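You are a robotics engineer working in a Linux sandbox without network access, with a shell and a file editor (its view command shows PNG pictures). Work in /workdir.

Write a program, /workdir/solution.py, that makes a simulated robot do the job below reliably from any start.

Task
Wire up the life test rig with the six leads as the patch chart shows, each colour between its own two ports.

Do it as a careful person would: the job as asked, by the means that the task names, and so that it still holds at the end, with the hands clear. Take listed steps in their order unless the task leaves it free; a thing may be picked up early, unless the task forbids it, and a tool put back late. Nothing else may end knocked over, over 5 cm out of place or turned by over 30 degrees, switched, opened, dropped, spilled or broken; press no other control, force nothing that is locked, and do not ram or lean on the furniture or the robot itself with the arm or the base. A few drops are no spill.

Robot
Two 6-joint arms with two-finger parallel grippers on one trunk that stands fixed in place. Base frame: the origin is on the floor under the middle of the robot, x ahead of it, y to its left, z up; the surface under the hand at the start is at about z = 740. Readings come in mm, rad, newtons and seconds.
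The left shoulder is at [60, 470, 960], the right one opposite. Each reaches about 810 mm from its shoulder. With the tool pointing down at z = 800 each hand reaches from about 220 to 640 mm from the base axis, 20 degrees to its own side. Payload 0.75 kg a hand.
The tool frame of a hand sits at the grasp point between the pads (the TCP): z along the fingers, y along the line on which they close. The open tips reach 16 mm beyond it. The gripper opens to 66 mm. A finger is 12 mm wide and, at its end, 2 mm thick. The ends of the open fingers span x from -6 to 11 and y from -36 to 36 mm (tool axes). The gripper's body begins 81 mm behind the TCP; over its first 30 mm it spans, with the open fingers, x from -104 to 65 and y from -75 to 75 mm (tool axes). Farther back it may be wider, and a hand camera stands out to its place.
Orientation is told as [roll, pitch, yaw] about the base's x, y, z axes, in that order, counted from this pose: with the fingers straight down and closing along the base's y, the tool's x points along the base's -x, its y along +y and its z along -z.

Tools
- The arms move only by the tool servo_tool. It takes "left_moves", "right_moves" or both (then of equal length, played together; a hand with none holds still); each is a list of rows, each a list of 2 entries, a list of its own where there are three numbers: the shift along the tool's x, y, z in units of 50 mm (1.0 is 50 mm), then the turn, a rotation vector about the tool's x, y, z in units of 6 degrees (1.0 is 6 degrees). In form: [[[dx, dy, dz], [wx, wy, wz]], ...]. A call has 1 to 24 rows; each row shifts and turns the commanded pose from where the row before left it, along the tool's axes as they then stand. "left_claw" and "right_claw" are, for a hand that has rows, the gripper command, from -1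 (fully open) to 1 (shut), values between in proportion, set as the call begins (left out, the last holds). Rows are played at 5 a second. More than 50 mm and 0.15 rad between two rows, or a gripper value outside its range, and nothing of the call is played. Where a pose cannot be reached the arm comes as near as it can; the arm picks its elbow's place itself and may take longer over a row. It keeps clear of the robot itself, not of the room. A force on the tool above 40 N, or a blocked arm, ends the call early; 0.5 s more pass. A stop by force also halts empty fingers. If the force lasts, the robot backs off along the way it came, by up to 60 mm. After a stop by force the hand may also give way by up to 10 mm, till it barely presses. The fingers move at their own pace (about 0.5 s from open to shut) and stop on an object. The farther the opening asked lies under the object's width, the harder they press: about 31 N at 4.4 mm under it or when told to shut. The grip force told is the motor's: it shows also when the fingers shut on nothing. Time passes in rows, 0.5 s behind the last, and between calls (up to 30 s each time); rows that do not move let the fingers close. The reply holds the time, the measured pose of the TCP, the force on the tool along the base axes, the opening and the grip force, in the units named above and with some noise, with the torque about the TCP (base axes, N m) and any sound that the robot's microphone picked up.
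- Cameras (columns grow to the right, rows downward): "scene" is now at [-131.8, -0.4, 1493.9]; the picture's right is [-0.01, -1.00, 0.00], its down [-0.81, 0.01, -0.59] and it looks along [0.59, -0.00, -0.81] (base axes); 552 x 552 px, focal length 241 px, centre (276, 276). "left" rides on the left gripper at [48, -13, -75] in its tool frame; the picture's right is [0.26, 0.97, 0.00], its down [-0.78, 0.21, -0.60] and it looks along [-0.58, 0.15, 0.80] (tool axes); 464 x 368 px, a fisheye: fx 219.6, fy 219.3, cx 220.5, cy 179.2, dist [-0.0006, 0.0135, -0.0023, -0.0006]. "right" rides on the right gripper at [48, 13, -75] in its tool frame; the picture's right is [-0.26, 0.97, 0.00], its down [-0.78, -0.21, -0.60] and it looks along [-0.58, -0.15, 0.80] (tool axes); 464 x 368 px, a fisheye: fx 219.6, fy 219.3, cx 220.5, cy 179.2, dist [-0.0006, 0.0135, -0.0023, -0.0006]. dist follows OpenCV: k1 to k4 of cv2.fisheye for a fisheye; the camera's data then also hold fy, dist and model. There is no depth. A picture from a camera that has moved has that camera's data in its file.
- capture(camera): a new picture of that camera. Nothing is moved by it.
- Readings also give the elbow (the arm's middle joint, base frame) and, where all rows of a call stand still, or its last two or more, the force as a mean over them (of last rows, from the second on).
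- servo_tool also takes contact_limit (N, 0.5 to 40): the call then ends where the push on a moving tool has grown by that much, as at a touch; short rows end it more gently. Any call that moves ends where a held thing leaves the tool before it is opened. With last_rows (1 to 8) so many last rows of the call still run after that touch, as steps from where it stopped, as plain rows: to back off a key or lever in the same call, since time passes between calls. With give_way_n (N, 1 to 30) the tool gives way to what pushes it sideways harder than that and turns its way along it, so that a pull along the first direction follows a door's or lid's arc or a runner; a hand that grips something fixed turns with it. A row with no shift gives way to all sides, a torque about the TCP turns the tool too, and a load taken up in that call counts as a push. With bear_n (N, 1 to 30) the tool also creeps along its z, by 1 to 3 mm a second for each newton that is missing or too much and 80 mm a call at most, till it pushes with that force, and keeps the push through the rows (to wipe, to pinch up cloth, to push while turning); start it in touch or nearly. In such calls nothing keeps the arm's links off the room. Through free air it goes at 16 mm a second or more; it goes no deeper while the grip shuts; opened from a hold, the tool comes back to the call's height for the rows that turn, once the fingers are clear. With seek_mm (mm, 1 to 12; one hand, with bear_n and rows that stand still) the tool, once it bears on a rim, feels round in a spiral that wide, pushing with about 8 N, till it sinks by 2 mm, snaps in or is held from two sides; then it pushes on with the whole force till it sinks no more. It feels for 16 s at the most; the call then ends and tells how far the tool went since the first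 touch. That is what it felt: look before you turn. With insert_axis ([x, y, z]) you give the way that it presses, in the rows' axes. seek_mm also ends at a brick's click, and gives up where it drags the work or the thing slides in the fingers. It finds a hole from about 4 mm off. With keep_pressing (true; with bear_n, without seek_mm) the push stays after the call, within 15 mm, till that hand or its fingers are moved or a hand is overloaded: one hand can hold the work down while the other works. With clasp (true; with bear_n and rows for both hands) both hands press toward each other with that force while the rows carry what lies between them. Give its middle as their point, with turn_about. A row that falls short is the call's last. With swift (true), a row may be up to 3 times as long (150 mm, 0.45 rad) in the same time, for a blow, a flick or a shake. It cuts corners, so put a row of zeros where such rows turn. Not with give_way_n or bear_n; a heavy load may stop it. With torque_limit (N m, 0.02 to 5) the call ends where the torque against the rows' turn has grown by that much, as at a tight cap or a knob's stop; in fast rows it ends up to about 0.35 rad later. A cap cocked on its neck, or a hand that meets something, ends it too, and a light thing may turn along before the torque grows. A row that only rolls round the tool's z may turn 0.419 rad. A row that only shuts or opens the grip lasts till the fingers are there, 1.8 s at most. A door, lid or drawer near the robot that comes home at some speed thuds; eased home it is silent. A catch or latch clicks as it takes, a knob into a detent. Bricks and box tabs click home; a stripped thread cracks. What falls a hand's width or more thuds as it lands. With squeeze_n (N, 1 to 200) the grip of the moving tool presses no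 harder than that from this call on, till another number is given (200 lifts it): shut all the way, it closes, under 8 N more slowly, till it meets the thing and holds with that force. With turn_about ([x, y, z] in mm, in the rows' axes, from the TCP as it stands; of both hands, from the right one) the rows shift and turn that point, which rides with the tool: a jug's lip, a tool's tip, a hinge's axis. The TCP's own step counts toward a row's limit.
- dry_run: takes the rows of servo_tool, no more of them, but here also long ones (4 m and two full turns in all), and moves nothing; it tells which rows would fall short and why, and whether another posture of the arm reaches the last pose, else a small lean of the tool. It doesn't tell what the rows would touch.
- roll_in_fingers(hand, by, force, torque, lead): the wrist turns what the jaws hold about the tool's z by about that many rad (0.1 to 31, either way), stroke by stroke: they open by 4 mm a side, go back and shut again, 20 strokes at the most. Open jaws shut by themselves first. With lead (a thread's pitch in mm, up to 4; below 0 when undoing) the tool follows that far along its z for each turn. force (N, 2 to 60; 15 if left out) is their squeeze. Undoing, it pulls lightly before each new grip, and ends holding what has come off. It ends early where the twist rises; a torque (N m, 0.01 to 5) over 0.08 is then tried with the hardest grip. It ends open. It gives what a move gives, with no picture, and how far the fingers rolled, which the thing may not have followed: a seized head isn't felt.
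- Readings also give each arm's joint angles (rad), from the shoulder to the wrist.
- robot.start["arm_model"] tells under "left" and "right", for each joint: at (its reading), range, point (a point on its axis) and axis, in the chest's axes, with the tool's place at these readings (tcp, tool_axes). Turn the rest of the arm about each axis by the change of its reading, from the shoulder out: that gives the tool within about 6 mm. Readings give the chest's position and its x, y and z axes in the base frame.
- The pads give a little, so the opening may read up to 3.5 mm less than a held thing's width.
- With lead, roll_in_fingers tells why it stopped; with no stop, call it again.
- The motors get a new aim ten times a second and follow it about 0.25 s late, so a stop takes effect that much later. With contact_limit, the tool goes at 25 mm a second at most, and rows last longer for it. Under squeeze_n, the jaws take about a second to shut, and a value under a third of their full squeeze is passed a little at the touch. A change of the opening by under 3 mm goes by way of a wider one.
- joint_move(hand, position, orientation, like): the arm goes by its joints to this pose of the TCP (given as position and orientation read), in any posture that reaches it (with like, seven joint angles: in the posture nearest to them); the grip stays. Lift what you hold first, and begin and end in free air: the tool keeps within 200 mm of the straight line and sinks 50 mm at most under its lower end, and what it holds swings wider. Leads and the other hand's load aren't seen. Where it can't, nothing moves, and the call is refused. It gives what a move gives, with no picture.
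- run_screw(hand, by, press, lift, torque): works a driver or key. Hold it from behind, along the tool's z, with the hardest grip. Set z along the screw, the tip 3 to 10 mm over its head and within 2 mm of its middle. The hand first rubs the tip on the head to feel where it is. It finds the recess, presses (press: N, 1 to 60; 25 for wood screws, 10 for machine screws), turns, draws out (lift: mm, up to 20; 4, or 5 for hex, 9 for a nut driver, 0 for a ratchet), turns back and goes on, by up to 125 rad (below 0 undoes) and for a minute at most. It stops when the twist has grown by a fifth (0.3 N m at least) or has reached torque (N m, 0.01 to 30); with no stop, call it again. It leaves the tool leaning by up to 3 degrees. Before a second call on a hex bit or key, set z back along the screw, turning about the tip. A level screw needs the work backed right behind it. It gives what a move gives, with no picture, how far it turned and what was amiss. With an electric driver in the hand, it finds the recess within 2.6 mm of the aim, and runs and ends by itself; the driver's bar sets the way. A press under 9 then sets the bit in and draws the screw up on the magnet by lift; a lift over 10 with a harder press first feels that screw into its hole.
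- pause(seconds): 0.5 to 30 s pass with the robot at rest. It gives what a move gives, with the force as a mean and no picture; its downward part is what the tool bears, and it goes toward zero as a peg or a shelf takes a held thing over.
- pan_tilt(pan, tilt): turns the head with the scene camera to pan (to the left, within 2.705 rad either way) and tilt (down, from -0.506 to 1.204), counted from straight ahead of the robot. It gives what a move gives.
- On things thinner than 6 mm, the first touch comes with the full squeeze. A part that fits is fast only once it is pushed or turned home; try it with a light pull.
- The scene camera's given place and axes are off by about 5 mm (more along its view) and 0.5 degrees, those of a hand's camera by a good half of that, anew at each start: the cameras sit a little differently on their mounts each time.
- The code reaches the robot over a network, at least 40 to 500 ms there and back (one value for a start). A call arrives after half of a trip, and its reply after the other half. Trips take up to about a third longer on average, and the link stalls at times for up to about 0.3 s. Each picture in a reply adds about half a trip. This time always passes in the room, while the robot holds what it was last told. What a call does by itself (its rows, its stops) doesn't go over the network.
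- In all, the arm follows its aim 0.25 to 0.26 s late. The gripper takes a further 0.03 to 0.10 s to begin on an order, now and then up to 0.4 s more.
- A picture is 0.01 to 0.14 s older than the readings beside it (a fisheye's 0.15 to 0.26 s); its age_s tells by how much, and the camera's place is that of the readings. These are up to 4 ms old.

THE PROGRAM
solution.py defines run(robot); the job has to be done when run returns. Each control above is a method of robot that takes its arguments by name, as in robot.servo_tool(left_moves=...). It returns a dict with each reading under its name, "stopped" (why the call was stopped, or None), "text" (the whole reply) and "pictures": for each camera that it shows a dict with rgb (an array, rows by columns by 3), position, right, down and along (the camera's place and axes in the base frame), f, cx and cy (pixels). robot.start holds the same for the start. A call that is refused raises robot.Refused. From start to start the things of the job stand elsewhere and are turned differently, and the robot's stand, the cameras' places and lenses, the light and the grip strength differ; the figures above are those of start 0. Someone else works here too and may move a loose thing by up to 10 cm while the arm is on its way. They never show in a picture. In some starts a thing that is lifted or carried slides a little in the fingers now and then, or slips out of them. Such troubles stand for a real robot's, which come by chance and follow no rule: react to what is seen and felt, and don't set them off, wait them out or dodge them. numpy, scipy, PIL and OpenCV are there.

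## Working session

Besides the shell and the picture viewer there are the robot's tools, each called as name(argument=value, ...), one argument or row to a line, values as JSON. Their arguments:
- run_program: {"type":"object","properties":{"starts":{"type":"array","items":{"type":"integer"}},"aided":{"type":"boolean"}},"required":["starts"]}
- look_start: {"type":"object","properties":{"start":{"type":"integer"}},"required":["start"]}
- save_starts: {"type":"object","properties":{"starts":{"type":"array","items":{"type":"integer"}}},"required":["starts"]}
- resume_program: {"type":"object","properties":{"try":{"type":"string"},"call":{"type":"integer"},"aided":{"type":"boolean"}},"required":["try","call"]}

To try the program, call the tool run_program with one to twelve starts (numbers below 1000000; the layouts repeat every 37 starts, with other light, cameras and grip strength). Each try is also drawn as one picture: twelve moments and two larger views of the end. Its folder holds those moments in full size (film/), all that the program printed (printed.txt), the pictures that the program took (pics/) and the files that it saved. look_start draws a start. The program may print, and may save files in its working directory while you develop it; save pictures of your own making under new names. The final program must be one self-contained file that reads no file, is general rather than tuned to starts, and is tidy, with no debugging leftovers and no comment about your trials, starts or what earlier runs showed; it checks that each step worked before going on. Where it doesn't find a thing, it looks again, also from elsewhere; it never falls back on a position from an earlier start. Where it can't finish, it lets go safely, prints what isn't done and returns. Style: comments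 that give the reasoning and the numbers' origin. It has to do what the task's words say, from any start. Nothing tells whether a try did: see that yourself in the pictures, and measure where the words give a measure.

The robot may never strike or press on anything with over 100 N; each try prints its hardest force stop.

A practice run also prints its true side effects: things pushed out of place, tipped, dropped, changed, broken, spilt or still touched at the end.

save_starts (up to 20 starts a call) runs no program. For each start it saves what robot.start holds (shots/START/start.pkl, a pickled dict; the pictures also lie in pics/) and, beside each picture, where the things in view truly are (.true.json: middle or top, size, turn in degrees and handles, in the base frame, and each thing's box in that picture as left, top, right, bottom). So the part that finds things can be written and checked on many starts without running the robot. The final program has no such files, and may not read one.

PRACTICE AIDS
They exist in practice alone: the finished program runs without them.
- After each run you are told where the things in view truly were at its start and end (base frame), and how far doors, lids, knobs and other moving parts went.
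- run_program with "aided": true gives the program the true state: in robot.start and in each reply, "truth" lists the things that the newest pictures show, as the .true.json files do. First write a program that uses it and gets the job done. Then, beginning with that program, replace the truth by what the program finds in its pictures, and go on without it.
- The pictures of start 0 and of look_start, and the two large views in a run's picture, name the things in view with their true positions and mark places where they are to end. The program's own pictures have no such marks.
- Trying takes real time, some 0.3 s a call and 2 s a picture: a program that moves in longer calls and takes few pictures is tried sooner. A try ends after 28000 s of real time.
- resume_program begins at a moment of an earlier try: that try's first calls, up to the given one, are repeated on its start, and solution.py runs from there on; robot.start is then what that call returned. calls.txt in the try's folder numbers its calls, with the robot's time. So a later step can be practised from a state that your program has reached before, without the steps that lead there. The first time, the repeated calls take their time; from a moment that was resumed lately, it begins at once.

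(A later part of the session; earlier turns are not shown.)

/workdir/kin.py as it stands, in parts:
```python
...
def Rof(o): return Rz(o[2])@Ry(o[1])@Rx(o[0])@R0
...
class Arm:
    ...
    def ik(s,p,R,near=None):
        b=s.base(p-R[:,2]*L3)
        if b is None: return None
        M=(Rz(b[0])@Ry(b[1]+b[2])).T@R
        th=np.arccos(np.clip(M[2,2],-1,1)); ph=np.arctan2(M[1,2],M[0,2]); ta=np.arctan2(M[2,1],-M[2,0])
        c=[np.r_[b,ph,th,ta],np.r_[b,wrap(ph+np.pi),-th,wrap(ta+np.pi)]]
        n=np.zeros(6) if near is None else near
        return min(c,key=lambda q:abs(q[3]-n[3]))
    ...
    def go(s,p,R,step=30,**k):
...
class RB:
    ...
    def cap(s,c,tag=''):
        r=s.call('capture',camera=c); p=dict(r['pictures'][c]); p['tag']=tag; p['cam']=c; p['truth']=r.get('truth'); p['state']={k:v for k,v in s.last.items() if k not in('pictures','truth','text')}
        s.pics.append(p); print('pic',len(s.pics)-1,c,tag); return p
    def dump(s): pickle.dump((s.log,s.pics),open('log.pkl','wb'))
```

run_program(
  starts=[1],
)

```text
start 1: the program ran to its end; ended at 91 s after 63 calls; force stops 0; side effects: none; picture: runs/005_start1/film.png
truly, at the start (base frame, mm): red lead middle [366.0, 350.0, 743.0]; red plug middle [262.0, 426.0, 746.0], turned -114.0 degrees; red plug middle [246.0, 391.0, 746.0], turned -116.0 degrees; green lead middle [485.0, -427.0, 743.0]; green plug middle [390.0, -340.0, 747.0], turned -125.0 degrees; green plug middle [369.0, -372.0, 746.0], turned -124.0 degrees; black lead middle [375.0, -151.0, 743.0]; black plug middle [251.0, -111.0, 746.0], turned -91.0 degrees; black plug middle [250.0, -149.0, 746.0], turned -91.0 degrees; yellow lead middle [506.0, 536.0, 743.0]; yellow plug middle [378.0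, 530.0, 746.0], turned -79.0 degrees; yellow plug middle [385.0, 493.0, 746.0], turned -79.0 degrees; blue lead middle [375.0, 372.0, 744.0]; blue plug middle [263.0, 310.0, 747.0], turned -51.0 degrees; blue plug middle [288.0, 279.0, 746.0], turned -59.0 degrees; white lead middle [374.0, -316.0, 743.0]
truly, at the end (base frame, mm): red lead middle [366.0, 350.0, 743.0]; red plug middle [262.0, 426.0, 746.0], turned -114.0 degrees; red plug middle [246.0, 391.0, 746.0], turned -116.0 degrees; green lead middle [485.0, -427.0, 743.0]; green plug middle [390.0, -340.0, 747.0], turned -125.0 degrees; green plug middle [369.0, -372.0, 746.0], turned -124.0 degrees; black lead middle [375.0, -151.0, 743.0]; black plug middle [251.0, -111.0, 746.0], turned -91.0 degrees; black plug middle [250.0, -149.0, 746.0], turned -91.0 degrees; yellow lead middle [506.0, 536.0, 743.0]; yellow plug middle [378.0, 530.0, 746.0], turned -79.0 degrees; yellow plug middle [385.0, 493.0, 746.0], turned -79.0 degrees; blue lead middle [375.0, 372.0, 744.0]; blue plug middle [263.0, 310.0, 747.0], turned -51.0 degrees; blue plug middle [288.0, 279.0, 746.0], turned -59.0 degrees; white lead middle [374.0, -316.0, 743.0]
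 7.5]
J 44.5 30.0 [ 3.  6. -8. -8. 10. 11.] [ 3.   6.5 -6.4 -5.  10.4  6.9]
J 47.4 30.0 [ 3.  8. -8. -8. 10. 11.] [ 4.2  5.1 -3.9 -9.6  6.7 12.8]
J 54.2 40.0 [ -4. -10.   2. -10.  -4.  -0.] [ -3.5 -12.4   4.7 -10.6  -5.9  -1.3]
J 55.3 40.0 [ -4. -10.   2. -10.  -4.  -0.] [ -3.  -11.5   3.  -10.3  -5.1  -1.1]
J 56.4 45.0 [ -4. -10.   2.  -6.   2.  -0.] [ -4.6 -11.3   2.6  -6.9   1.1  -2. ]
J 57.4 50.0 [ -7. -12.   5. -10.  -3.  -2.] [ -6.4 -13.9   7.6  -8.9  -3.6  -2.6]
J 58.4 50.0 [ -5. -12.   5.  -8.  -3.  -2.] [ -5.2 -13.    6.4  -8.1  -3.2  -1.8]
J 59.4 40.0 [ 1. -2. -5. -1.  5.  7.] [ 0.4 -3.7 -2.4 -0.8  1.7  6.4]
J 60.5 30.0 [  1.   8. -12.  -2.   6.   6.] [  2.    7.3 -10.9  -2.5   5.8   5.3]
J 61.5 20.0 [  2.  18. -13.  -0.   4.   4.] [ 1.3 15.8 -9.1  0.2  3.   4. ]
J 62.5 10.0 [  3.  28. -11.  -3.   5.   9.] [ 2.9 26.8 -9.  -3.1  5.2  7.2]
J 63.6 0.0 [  3.  28. -10.  -3.   3.   6.] [ 3.3 25.4 -8.  -2.7  1.8  6.4]
J 64.6 -10.0 [ 6. 24. -8. -0.  1.  8.] [ 6.8 22.7 -5.3  0.5 -0.3  7.9]
J 65.6 -20.0 [  4.  29. -15.  -1.   7.   5.] [  3.9  26.9 -11.1  -0.2   4.2   3.6]
J 66.6 -40.0 [  4.  29. -15.  -0.   8.  10.] [  3.4  28.4 -13.6   1.4   5.2   8.8]
J 67.6 -40.0 [  1.  24. -10.  -0.  -1.   5.] [ 1.4 22.2 -8.  -0.4  0.   3.4]
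J 68.7 -45.0 [  1.  27. -12.   2.   4.   6.] [  1.4  26.  -10.3   1.5   2.6   5.2]
J 69.7 -50.0 [  1.  27. -10.   1.   3.   2.] [ 0.7 25.  -7.8 -0.2  0.8  1.3]
J 70.8 -40.0 [-2. 16.  0. -7. -6. -2.] [-2.2 13.6  3.  -6.9 -7.5 -3.6]
J 71.8 -30.0 [ -2.   6.   3. -10.  -4.   3.] [ -1.8   4.2   4.8 -10.9  -5.    1.3]
J 72.9 -20.0 [-2. -4.  5. -9. -3.  2.] [-2.4 -5.8  5.3 -7.7 -3.9  1.7]
J 73.9 -10.0 [ -1. -11.   4.  -4.  -4.   1.] [ -1.4 -13.9   5.4  -2.9  -5.   -1.6]
J 74.9 0.0 [ -4. -14.   7.  -3.  -4.  -2.] [ -3.8 -17.1   9.3  -2.8  -5.7  -2.9]
J 76.0 10.0 [  2. -14.   3.  -8.  -3.  -0.] [  1.4 -14.1   5.   -8.9  -4.   -0.9]
J 77.0 20.0 [ -1. -11.   5.  -7.  -3.  -1.] [ -0.6 -13.4   5.7  -6.6  -4.1  -1.7]
J 78.0 40.0 [  1. -10.   0.  -8.   3.  -2.] [  0.5 -12.7   1.4  -8.2   2.2  -2.7]
J 79.0 30.0 [  4.  -0. -12.  -2.   8.   8.] [ 4.9 -1.1 -9.5 -1.6  6.6  6.9]
J 80.0 30.0 [  4.  -0. -10.  -2.   6.   8.] [ 4.4 -1.  -9.2 -1.9  6.2  6.6]
J 82.8 30.0 [  4.   1. -10.  -2.   6.   8.] [ 4.1 -1.  -8.4 -2.2  5.4  6.5]
J 85.7 30.0 [  4.   1. -10.  -2.   6.   8.] [ 3.8 -1.  -8.  -2.3  4.9  6.4]
J 88.5 30.0 [  3.   1. -10.  -2.   6.   8.] [ 3.5 -0.9 -7.7 -2.5  4.5  6.2]
J 91.3 30.0 [  3.   1. -10.  -2.   6.   8.] [ 3.  -1.1 -6.4 -2.8  3.4  6.1]
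```

```bash
cd /workdir; grep '^J' runs/005_start1/printed.txt | head -31; grep -v '^J' runs/005_start1/printed.txt | sed -n 1,30p | cut -c1-150
```

```text
J 9.8 40.0 [ -3. -12.  14.  -6.  -3.  -2.] [ -3.  -13.1  14.8  -6.7  -2.7  -2.5]
J 10.8 40.0 [ -2. -12.  13.  -6.  -3.  -2.] [ -2.1 -13.3  15.8  -4.5  -5.3  -4. ]
J 11.9 45.0 [ -2. -10.  11.  -9.   0.   0.] [ -1.9 -12.7  14.7  -9.7  -1.7  -0.4]
J 12.9 50.0 [ -5. -10.  12.   5.  -5.  -5.] [ -4.  -11.6  14.2   4.5  -4.9  -6.1]
J 14.0 50.0 [ -5. -10.  12.   7.  -5.  -7.] [ -3.9 -10.8  12.6   4.9  -3.9  -4.6]
J 15.0 40.0 [3. 0. 2. 1. 5. 5.] [ 3.4 -1.5  4.5  0.7  4.   4.6]
J 16.0 30.0 [ 3. 10. -8.  8. 10. -3.] [ 1.8  9.2 -5.6 10.4  9.4 -6.6]
J 17.0 20.0 [  4.  20. -13.  -5.  11.   7.] [  2.9  19.1 -10.1  -0.8  11.1   1.2]
J 18.0 10.0 [  4.  30. -10.   5.   9.   2.] [  2.4  29.8 -10.4   5.8  10.2  -0.4]
J 19.1 0.0 [  3.  40. -13.   5.  11.   5.] [  2.8  38.  -11.5   5.8  10.    2.1]
J 20.1 -10.0 [  5.  41. -18.  -8.  14.  13.] [  4.7  41.8 -18.6  -7.3  13.5  10.5]
J 21.1 -20.0 [  2.  41. -14.   4.   6.   4.] [  2.   39.4 -11.    5.6   5.6   1.1]
J 22.3 -40.0 [  3.  42. -19.   6.  16.   6.] [  3.   39.7 -16.8   5.8  15.1   6.6]
J 23.4 -40.0 [  1.  40. -19.   6.  16.   5.] [  1.6  37.9 -14.4   5.7  14.3   4.7]
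J 24.4 -45.0 [  3.  40. -17.  -6.  15.  11.] [  2.6  38.1 -15.4  -6.1  15.8   9.8]
J 25.5 -50.0 [ 3. 38. -9.  6.  6.  1.] [ 3.3 35.6 -5.1  6.   3.2 -0. ]
J 26.5 -40.0 [-2. 28.  1. -4.  0.  1.] [-1.9 25.4  4.6 -2.9 -1.1 -0. ]
J 27.5 -30.0 [-3. 16.  4.  7.  0. -5.] [-4.2 15.5  5.7  8.   2.4 -9.5]
J 28.6 -20.0 [-1.  6.  5. -7.  1.  4.] [-0.3  4.6 10.  -6.3 -2.7  2.9]
J 29.6 -10.0 [-1. -4.  8. -6. -2.  4.] [-1.  -5.2 12.  -2.6 -3.5 -0.9]
J 30.7 0.0 [ 2. -7.  6. -2. -3.  3.] [ 1.3 -8.   7.7 -2.8 -3.5  2. ]
J 31.7 10.0 [-0. -5.  5. -7. -1.  5.] [ 1.1 -5.8  6.5 -4.9 -2.   2.7]
J 32.7 20.0 [  1.  -3.   0. -14.   3.  14.] [ -0.2  -4.5   1.  -11.4   3.2  11.1]
J 34.0 40.0 [-2. -4.  2. -2.  2. -4.] [-2.  -5.2  5.  -1.3 -0.8 -4.4]
J 35.0 30.0 [ 5.  6. -8. -6. 12. 11.] [ 4.5  4.7 -4.3 -3.3 10.8  6.5]
J 36.0 30.0 [ 5.  6. -8. -8. 12. 11.] [ 4.7  4.2 -3.3 -5.7  8.9  8.5]
J 38.9 30.0 [ 5.  6. -8. -8. 10. 11.] [ 4.1  5.8 -5.8 -6.  10.   8.6]
J 41.7 30.0 [ 5.  6. -8. -8. 10. 11.] [ 3.6  5.9 -5.6 -5.3 10.   7.5]
J 44.5 30.0 [ 3.  6. -8. -8. 10. 11.] [ 3.   6.5 -6.4 -5.  10.4  6.9]
J 47.4 30.0 [ 3.  8. -8. -8. 10. 11.] [ 4.2  5.1 -3.9 -9.6  6.7 12.8]
J 54.2 40.0 [ -4. -10.   2. -10.  -4.  -0.] [ -3.5 -12.4   4.7 -10.6  -5.9  -1.3]
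[4.2] right n=17 cmd [ 300. -350. 1000.] err [-0.1  2.6 -4.5] [ 0.1  0.8 -0. ] F [9.1, 4.8, 2.3] op 66.0 0.0 q [ 0.47 -0.26  2.07  0.01  1.35  0.46] 
[8.4] left n=17 cmd [540.  60. 900.] err [-3.9  0.7  3.5] [0.2 0.2 0.2] F [-11.8, 9.9, 1.7] op 66.1 0.1 q [-0.79  0.63  1.33  0.51  0.56 -0.75] 
[9.8] left n=3 cmd [562.8  82.9 888.9] err [-3.8 -0.2  2.3] [-0.4  0.3  0. ] F [-13.2, 11.7, 0.9] op 66.1 0.0 q [-0.75  0.67  1.29  0.55  0.58 -0.7 ] 
[10.8] left n=1 cmd [562.8  82.9 888.9] err [-3.3  0.1  2.4] [-0.4  0.2  0. ] F [-12.5, 10.9, 0.1] op 66.1 0.0 q [-0.75  0.67  1.29  0.55  0.58 -0.7 ]
[11.9] left n=1 cmd [565.5  85.9 887.6] err [-3.6  0.3  1.8] [-0.4  0.4  0.1] F [-10.0, 9.4, 1.9] op 66.1 0.1 q [-0.74  0.68  1.28  0.55  0.59 -0.7 ] 
[12.9] left n=1 cmd [568.3  88.9 886.2] err [-3.1 -0.6  2.4] [-0.1 -0.1 -0.2] F [-8.0, 6.8, 1.8] op 66.1 0.1 q [-0.74  0.69  1.28  0.57  0.59 -0.7 ] 
[14.0] left n=1 cmd [568.3  88.9 886.2] err [-2.8 -0.6  2.5] [-0.1 -0.2 -0.2] F [-8.0, 7.1, 2.6] op 66.1 0.1 q [-0.74  0.69  1.28  0.57  0.59 -0.7 ] 
[15.0] left n=1 cmd [562.8  82.9 888.9] err [ 0.3  3.2 -1.1] [0.5 0.2 0.1] F [-3.5, 4.3, 0.1] op 66.1 0.2 q [-0.74  0.69  1.28  0.55  0.59 -0.7 ] 
[16.0] left n=1 cmd [557.2  77.1 891.7] err [ 1.6  2.4 -3.9] [0.7 0.1 0.4] F [6.5, -6.1, 0.2] op 66.1 0.1 q [-0.75  0.69  1.28  0.55  0.58 -0.72] 
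[17.0] left n=1 cmd [551.5  71.3 894.4] err [ 1.5  2.3 -9.1] [0.8 0.7 0.4] F [8.8, -8.1, -0.4] op 66.1 0.1 q [-0.76  0.69  1.29  0.53  0.57 -0.72] 
[18.0] left n=1 cmd [545.8  65.6 897.2] err [  1.4   2.7 -15.3] [1.4 0.9 0.3] F [12.5, -11.4, -2.4] op 66.1 0.1 q [-0.77  0.69  1.3   0.53  0.56 -0.73
[19.1] left n=1 cmd [540.  60. 900.] err [  1.4   3.  -20. ] [1.8 1.1 0.2] F [12.4, -12.8, -3.8] op 66.1 0.1 q [-0.78  0.69  1.31  0.52  0.55 -0.74] 
[20.1] left n=1 cmd [534.1  54.5 902.8] err [  2.3   2.6 -20.5] [1.6 1.4 0.3] F [13.1, -13.5, -4.2] op 66.1 0.1 q [-0.79  0.68  1.31  0.49  0.55 -0.74
[21.1] left n=1 cmd [528.2  49.2 905.6] err [  1.3   1.8 -20.6] [1.7 1.  0.1] F [12.7, -14.0, -2.9] op 66.1 0.0 q [-0.8   0.67  1.32  0.5   0.53 -0.76
[22.3] left n=2 cmd [516.2  38.8 911.4] err [  2.5   2.5 -19.5] [2.1 1.  0.1] F [11.9, -14.0, -3.6] op 66.1 0.0 q [-0.82  0.65  1.34  0.48  0.52 -0.78
[23.4] left n=1 cmd [516.2  38.8 911.4] err [  1.6   2.1 -19.2] [2.  1.  0.1] F [11.2, -12.9, -4.0] op 66.1 0.2 q [-0.83  0.65  1.34  0.48  0.52 -0.78
[24.4] left n=1 cmd [513.1  36.2 912.8] err [  1.3   2.1 -19.6] [1.8 1.4 0.2] F [12.2, -13.5, -3.9] op 66.1 0.0 q [-0.83  0.64  1.35  0.46  0.51 -0.78
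[25.5] left n=1 cmd [510.1  33.7 914.2] err [  1.3   2.8 -20.3] [1.7 1.  0.1] F [12.5, -13.3, -4.1] op 66.1 0.0 q [-0.83  0.63  1.36  0.47  0.5  -0.79
[26.5] left n=1 cmd [516.2  38.8 911.4] err [ -2.8   0.8 -17.8] [ 1.1  1.2 -0.1] F [2.6, -3.1, -5.1] op 66.1 0.2 q [-0.83  0.63  1.36  0.47  0.5  -0.7
[27.5] left n=1 cmd [522.2  43.9 908.5] err [ -2.9   0.6 -11.9] [1.  0.8 0. ] F [-6.1, 6.2, -2.8] op 66.1 0.1 q [-0.82  0.63  1.35  0.49  0.51 -0.78] 
[28.6] left n=1 cmd [528.2  49.2 905.6] err [-2.5  1.2 -6.9] [ 0.4  0.7 -0.1] F [-7.1, 7.8, -0.6] op 66.1 0.0 q [-0.81  0.63  1.34  0.48  0.52 -0.76] 
[29.6] left n=1 cmd [534.1  54.5 902.8] err [-2.4  0.9 -1.3] [-0.   0.3 -0.1] F [-9.0, 9.5, -0.7] op 66.1 0.0 q [-0.8   0.63  1.34  0.5   0.53 -0.75] 
[30.7] left n=1 cmd [540.  60. 900.] err [-0.6  1.   2.2] [-0.2 -0.  -0. ] F [-11.3, 11.8, 0.6] op 66.1 0.0 q [-0.78  0.64  1.32  0.51  0.54 -0.74] 
[31.7] left n=1 cmd [545.8  65.6 897.2] err [-0.8  0.9  1. ] [-0.1  0.1  0. ] F [-11.1, 12.0, 0.8] op 66.1 0.0 q [-0.78  0.65  1.31  0.52  0.55 -0.73]
[32.7] left n=1 cmd [551.5  71.3 894.4] err [-1.1 -0.2  1.6] [-0.   0.2 -0.2] F [-12.6, 11.2, 1.4] op 66.1 0.0 q [-0.77  0.66  1.3   0.52  0.56 -0.71]
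[34.0] left n=2 cmd [562.8  82.9 888.9] err [-1.6 -0.5  1.3] [-0.2  0.1  0.1] F [-11.9, 12.0, -0.2] op 66.1 0.1 q [-0.75  0.68  1.28  0.55  0.58 -0.71
[35.0] left n=1 cmd [557.2  77.1 891.7] err [ 1.5  3.3 -2.4] [0.6 0.4 0.3] F [-1.7, 1.7, -0.1] op 66.1 0.1 q [-0.75  0.68  1.28  0.54  0.58 -0.7 ] 
[36.0] left n=1 cmd [557.2  77.1 891.7] err [ 1.3  3.1 -2.5] [0.5 0.4 0.3] F [-1.6, 2.1, 0.9] op 66.1 0.1 q [-0.75  0.68  1.28  0.53  0.58 -0.7 ] 
[53.0] left n=24 cmd [330. 330. 850.] err [ 5.1 -3.5  5.1] [-0.6 -1.7 -0.1] F [1.7, -1.1, 3.0] op 66.1 0.0 q [-0.34  0.48  1.78 -0.22  1.53 -0.26] 
[54.2] left n=2 cmd [339.7 347.7 846. ] err [-0.1 -3.2  2.8] [-0.6 -0.6  0.3] F [-12.0, 3.2, 2.3] op 66.1 0.0 q [-0.3   0.52  1.75 -0.18  1.57 -0.22] 
```

run_program(
  starts=[0],
  aided=true,
)

```text
start 0: the program ran to its end; ended at 38 s after 25 calls; force stops 0; side effects: lt yellow lead b is still touched; picture: runs/006_start0/film.png
truly, at the start (base frame, mm): red lead middle [570.0, 244.0, 743.0]; red plug middle [445.0, 282.0, 746.0], turned -98.0 degrees; red plug middle [443.0, 243.0, 747.0], turned -100.0 degrees; green lead middle [640.0, -418.0, 743.0]; green plug middle [516.0, -451.0, 747.0], turned -68.0 degrees; green plug middle [531.0, -486.0, 746.0], turned -67.0 degrees; black lead middle [549.0, -299.0, 743.0]; black plug middle [442.0, -224.0, 746.0], turned -110.0 degrees; black plug middle [430.0, -260.0, 746.0], turned -110.0 degrees; yellow lead middle [459.0, 324.0, 743.0]; yellow plug middle [338.0, 367.0, 746.0], turned -101.0 degrees; yellow plug middle [331.0, 330.0, 746.0], turned -101.0 degrees; blue lead middle [454.0, 206.0, 743.0]; blue plug middle [326.0, 209.0, 746.0], turned -79.0 degrees; blue plug middle [331.0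, 171.0, 746.0], turned -80.0 degrees; white lead middle [537.0, -406.0, 743.0]
truly, at the end (base frame, mm): red lead middle [570.0, 244.0, 743.0]; red plug middle [445.0, 282.0, 746.0], turned -98.0 degrees; red plug middle [443.0, 243.0, 747.0], turned -100.0 degrees; green lead middle [640.0, -418.0, 743.0]; green plug middle [516.0, -451.0, 747.0], turned -68.0 degrees; green plug middle [531.0, -486.0, 746.0], turned -67.0 degrees; black lead middle [549.0, -299.0, 743.0]; black plug middle [442.0, -224.0, 746.0], turned -110.0 degrees; black plug middle [430.0, -260.0, 746.0], turned -110.0 degrees; yellow lead middle [480.0, 60.0, 787.0]; yellow plug middle [396.0, 244.0, 746.0], turned 170.0 degrees; yellow plug middle [471.0, -59.0, 841.0], turned -139.0 degrees; blue lead middle [454.0, 206.0, 743.0]; blue plug middle [326.0, 209.0, 746.0], turned -79.0 degrees; blue plug middle [331.0, 171.0, 746.0], turned -80.0 degrees; white lead middle [537.0, -406.0, 743.0]
-0.01  0.83 -0.28] 
[19.7] left n=14 cmd [333. 330. 820.] err [-0.5 -2.8  3.4] [-0.6 -0.3 -0.1] F [-9.5, 2.4, 1.5] op 32.9 0.1 q [-0.4   0.53  1.79 -0.13  1.45 -0.14] 
[20.7] left n=2 cmd [333. 331. 775.] err [-0.4 -3.6  4.2] [-0.6  0.  -0.1] F [-5.2, 2.2, 4.0] op 32.9 0.0 q [-0.4   0.64  1.79 -0.13  1.35 -0.13] 
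pic 0 left plug
   truth [338.0, 367.0, 746.0] -101.0 90
   truth [331.0, 330.0, 746.0] -101.0 90
[23.0] left n=8 cmd [333. 331. 740.] err [-1.4 -2.8 15.5] [-0.5  0.2  0. ] F [-4.2, 1.5, 0.4] op 32.9 0.2 q [-0.4   0.7   1.78 -0.14  1.3  -0.12] stopped in row 8 (left hand): the force on the tool changed by as much as was asked; the commanded pose now lies on the row's line, as far along as the tool got
     ["stopped in row 8 (left hand): the force on the tool changed by as much as was asked; the commanded pose now lies on the row's line, as far along as the tool got"]
pic 1 left touch
   truth [338.0, 367.0, 746.0] -101.0 90
   truth [331.0, 330.0, 746.0] -101.0 90
[23.9] left n=1 cmd [331.6 328.2 756.5] err [-0.1  0.  -0.8] [0. 0. 0.] F [-3.2, 1.0, -0.2] op 32.9 0.0 q [-0.39  0.7   1.78 -0.14  1.3  -0.12] 
[24.8] left n=1 cmd [331.6 328.2 756.5] err [-0.1  0.  -0.8] [0. 0. 0.] F [2.3, -1.1, -0.1] op 11.8 31.3 q [-0.39  0.7   1.78 -0.14  1.3  -0.12] 
pic 2 left grip
   truth [338.0, 367.0, 746.0] -101.0 90
   truth [330.0, 322.0, 747.0] -96.0 90
[26.1] left n=3 cmd [331.6 328.2 836.5] err [-2.   0.  -9.1] [0.2 1.1 0. ] F [3.3, -2.2, -6.5] op 11.8 31.3 q [-0.4   0.53  1.78 -0.14  1.48 -0.14] 
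pic 3 left lift
   truth [338.0, 367.0, 746.0] -101.0 90
   truth [327.0, 321.0, 820.0] -96.0 92
pic 4 scene 
[32.1] left n=24 cmd [380. 150. 860.] err [3.1 0.2 6.9] [-0.4 -0.4  0.3] F [1.6, -1.0, 6.1] op 11.8 30.6 q [-0.75  0.23  2.29  0.28 -0.27 -0.21] 
pic 5 left turned
   truth [342.0, 370.0, 746.0] -172.0 90
   truth [398.0, 154.0, 869.0] -132.0 4
pic 6 scene 
[37.0] left n=20 cmd [455. -66. 860.] err [1.8 5.1 1.2] [ 0.3 -0.2  0.4] F [-10.0, 11.2, 2.6] op 11.8 31.2 q [-0.92  0.75  1.37 -0.12  0.1   0.14] 
pic 7 left over
   truth [390.0, 258.0, 746.0] 95.0 90
   truth [471.0, -59.0, 865.0] -139.0 5
pic 8 scene 
   truth [390.0, 257.0, 746.0] 177.0 90
   truth [471.0, -59.0, 865.0] -139.0 5
pic 9 right 
[38.1] left n=1 cmd [455. -66. 835.] err [1.9 4.8 3. ] [ 0.5 -0.2  0.2] F [-6.2, 6.9, 4.0] op 11.8 30.6 q [-0.93  0.8   1.37 -0.19  0.06  0.21] 
pic 10 left over
   truth [395.0, 248.0, 746.0] -161.0 90
   truth [471.0, -59.0, 841.0] -139.0 4
pic 11 right
```

```bash
cd /workdir; python3 sheet.py - 1 4 0:12; cut -c1-250 $(ls -d runs/* | tail -1)/printed.txt | head -24
```

```text
[5.5] right n=24 cmd [ 340.  -238.8  986. ] err [ 0.8  1.5 -4.2] [-0.4  0.9  0.1] F [10.8, 5.0, 1.0] op 66.1 0.1 q [ 0.44 -0.14  2.11  0.6   0.92 -0.54] 
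[9.4] right n=17 cmd [ 330. -250.  950.] err [ 1.6  0.1 -2. ] [-0.   0.8 -0.1] F [11.5, 2.9, -0.9] op 66.1 0.0 q [ 0.45 -0.26  2.45  1.03  0.49 -1.42] 
[14.9] left n=24 cmd [325.5 293.7 882.7] err [-0.6 -1.9  0.9] [-0.4  0.6  0.1] F [5.1, -4.1, 0.7] op 66.1 0.0 q [-0.58  0.06  2.13 -0.01  0.97 -0.39] 
[16.3] left n=4 cmd [333. 330. 850.] err [ 0.8 -5.4  4.2] [-0.8 -0.4 -0.2] F [1.0, -1.3, 5.1] op 66.1 0.1 q [-0.48  0.08  2.22 -0.01  0.83 -0.28] 
[19.7] left n=14 cmd [333. 330. 820.] err [-0.5 -2.8  3.4] [-0.6 -0.3 -0.1] F [-9.5, 2.4, 1.5] op 32.9 0.1 q [-0.4   0.53  1.79 -0.13  1.45 -0.14] 
[20.7] left n=2 cmd [333. 331. 775.] err [-0.4 -3.6  4.2] [-0.6  0.  -0.1] F [-5.2, 2.2, 4.0] op 32.9 0.0 q [-0.4   0.64  1.79 -0.13  1.35 -0.13] 
pic 0 left plug
   truth [338.0, 367.0, 746.0] -101.0 90
   truth [331.0, 330.0, 746.0] -101.0 90
[23.0] left n=8 cmd [333. 331. 740.] err [-1.4 -2.8 15.5] [-0.5  0.2  0. ] F [-4.2, 1.5, 0.4] op 32.9 0.2 q [-0.4   0.7   1.78 -0.14  1.3  -0.12] stopped in row 8 (left hand): the force on the tool changed by as much as was asked; the commanded pose 
     ["stopped in row 8 (left hand): the force on the tool changed by as much as was asked; the commanded pose now lies on the row's line, as far along as the tool got"]
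pic 1 left touch
   truth [338.0, 367.0, 746.0] -101.0 90
   truth [331.0, 330.0, 746.0] -101.0 90
[23.9] left n=1 cmd [331.6 328.2 756.5] err [-0.1  0.  -0.8] [0. 0. 0.] F [-3.2, 1.0, -0.2] op 32.9 0.0 q [-0.39  0.7   1.78 -0.14  1.3  -0.12] 
[24.8] left n=1 cmd [331.6 328.2 756.5] err [-0.1  0.  -0.8] [0. 0. 0.] F [2.3, -1.1, -0.1] op 11.8 31.3 q [-0.39  0.7   1.78 -0.14  1.3  -0.12] 
pic 2 left grip
   truth [338.0, 367.0, 746.0] -101.0 90
   truth [330.0, 322.0, 747.0] -96.0 90
[26.1] left n=3 cmd [331.6 328.2 836.5] err [-2.   0.  -9.1] [0.2 1.1 0. ] F [3.3, -2.2, -6.5] op 11.8 31.3 q [-0.4   0.53  1.78 -0.14  1.48 -0.14] 
pic 3 left lift
   truth [338.0, 367.0, 746.0] -101.0 90
   truth [327.0, 321.0, 820.0] -96.0 92
pic 4 scene 
```

View /workdir/v/a.png

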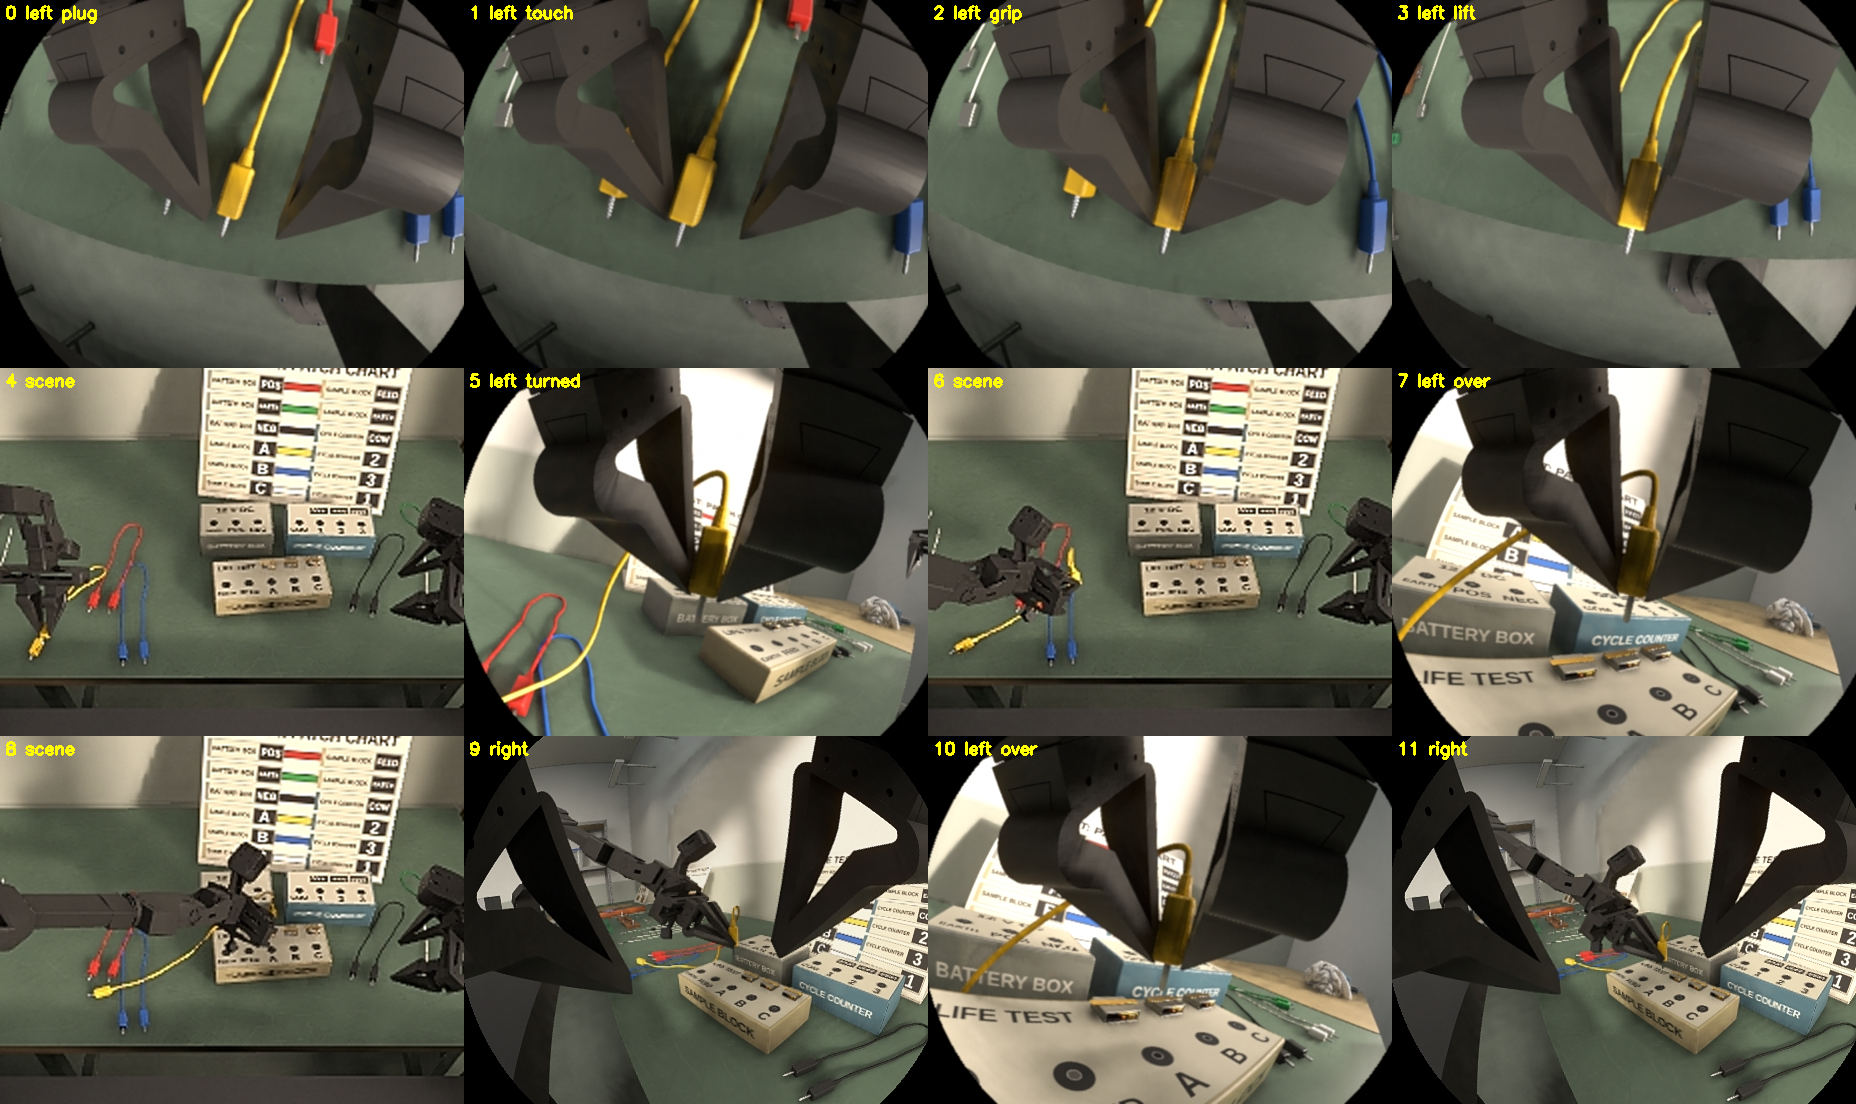

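```bash
cd /workdir; cat > solution.py <<'E'
import sys,time; sys.path.insert(0,'/workdir')
from kin import *
def run(robot):
    rb=RB(robot); L,R=rb.L,rb.R
    print(time.time())
    try:
        for A,B in ((R,L),(L,R)):
            s=A.sg
            B.go([250,400*s,980],Rof([0,0,0]))
            o=0 if s==1 else -60
            V=[([330,-330,860],[0,0,60]),([380,-290,830],[0,20,50]),([300,-120,840],[0,0,0]),([300,-150,850],[0,25,-10]),([300,-100,850],[0,0,-45]),
               ([440,-80,880],[0,10,0]),([440,-90,860],[0,15,45]),([520,-160,890],[0,5,0]),([530,-170,870],[0,0,50]),([560,-160,870],[0,-15,30]),
               ([600,-170,860],[0,-50,30]),([600,-170,860],[0,-50,5]),([560,-60,880],[0,-35,45]),([590,-20,870],[0,-55,45]),([470,-30,850],[0,-50,50]),([470,-60,850],[0,-50,15]),([450,-130,850],[0,-50,75]),([380,-200,1000],[0,-10,30])]
            for p,e in V:
                p=[p[0],p[1] if s==1 else -p[1]-(0 if p[0]>500 else 60),p[2]]; Rr=Rof([0,D(e[1]),D(e[2])*s])
                q=A.ik(np.array(p),Rr)
                if q is None or q[2]<0.5: print('skip',p); continue
                A.go(p,Rr); rb.cap(A.h,'rig')
        L.go([250,400,980],Rof([0,0,0])); rb.cap('scene')
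    finally: rb.dump(); print(time.time())
E
```

```text
(no output)
```

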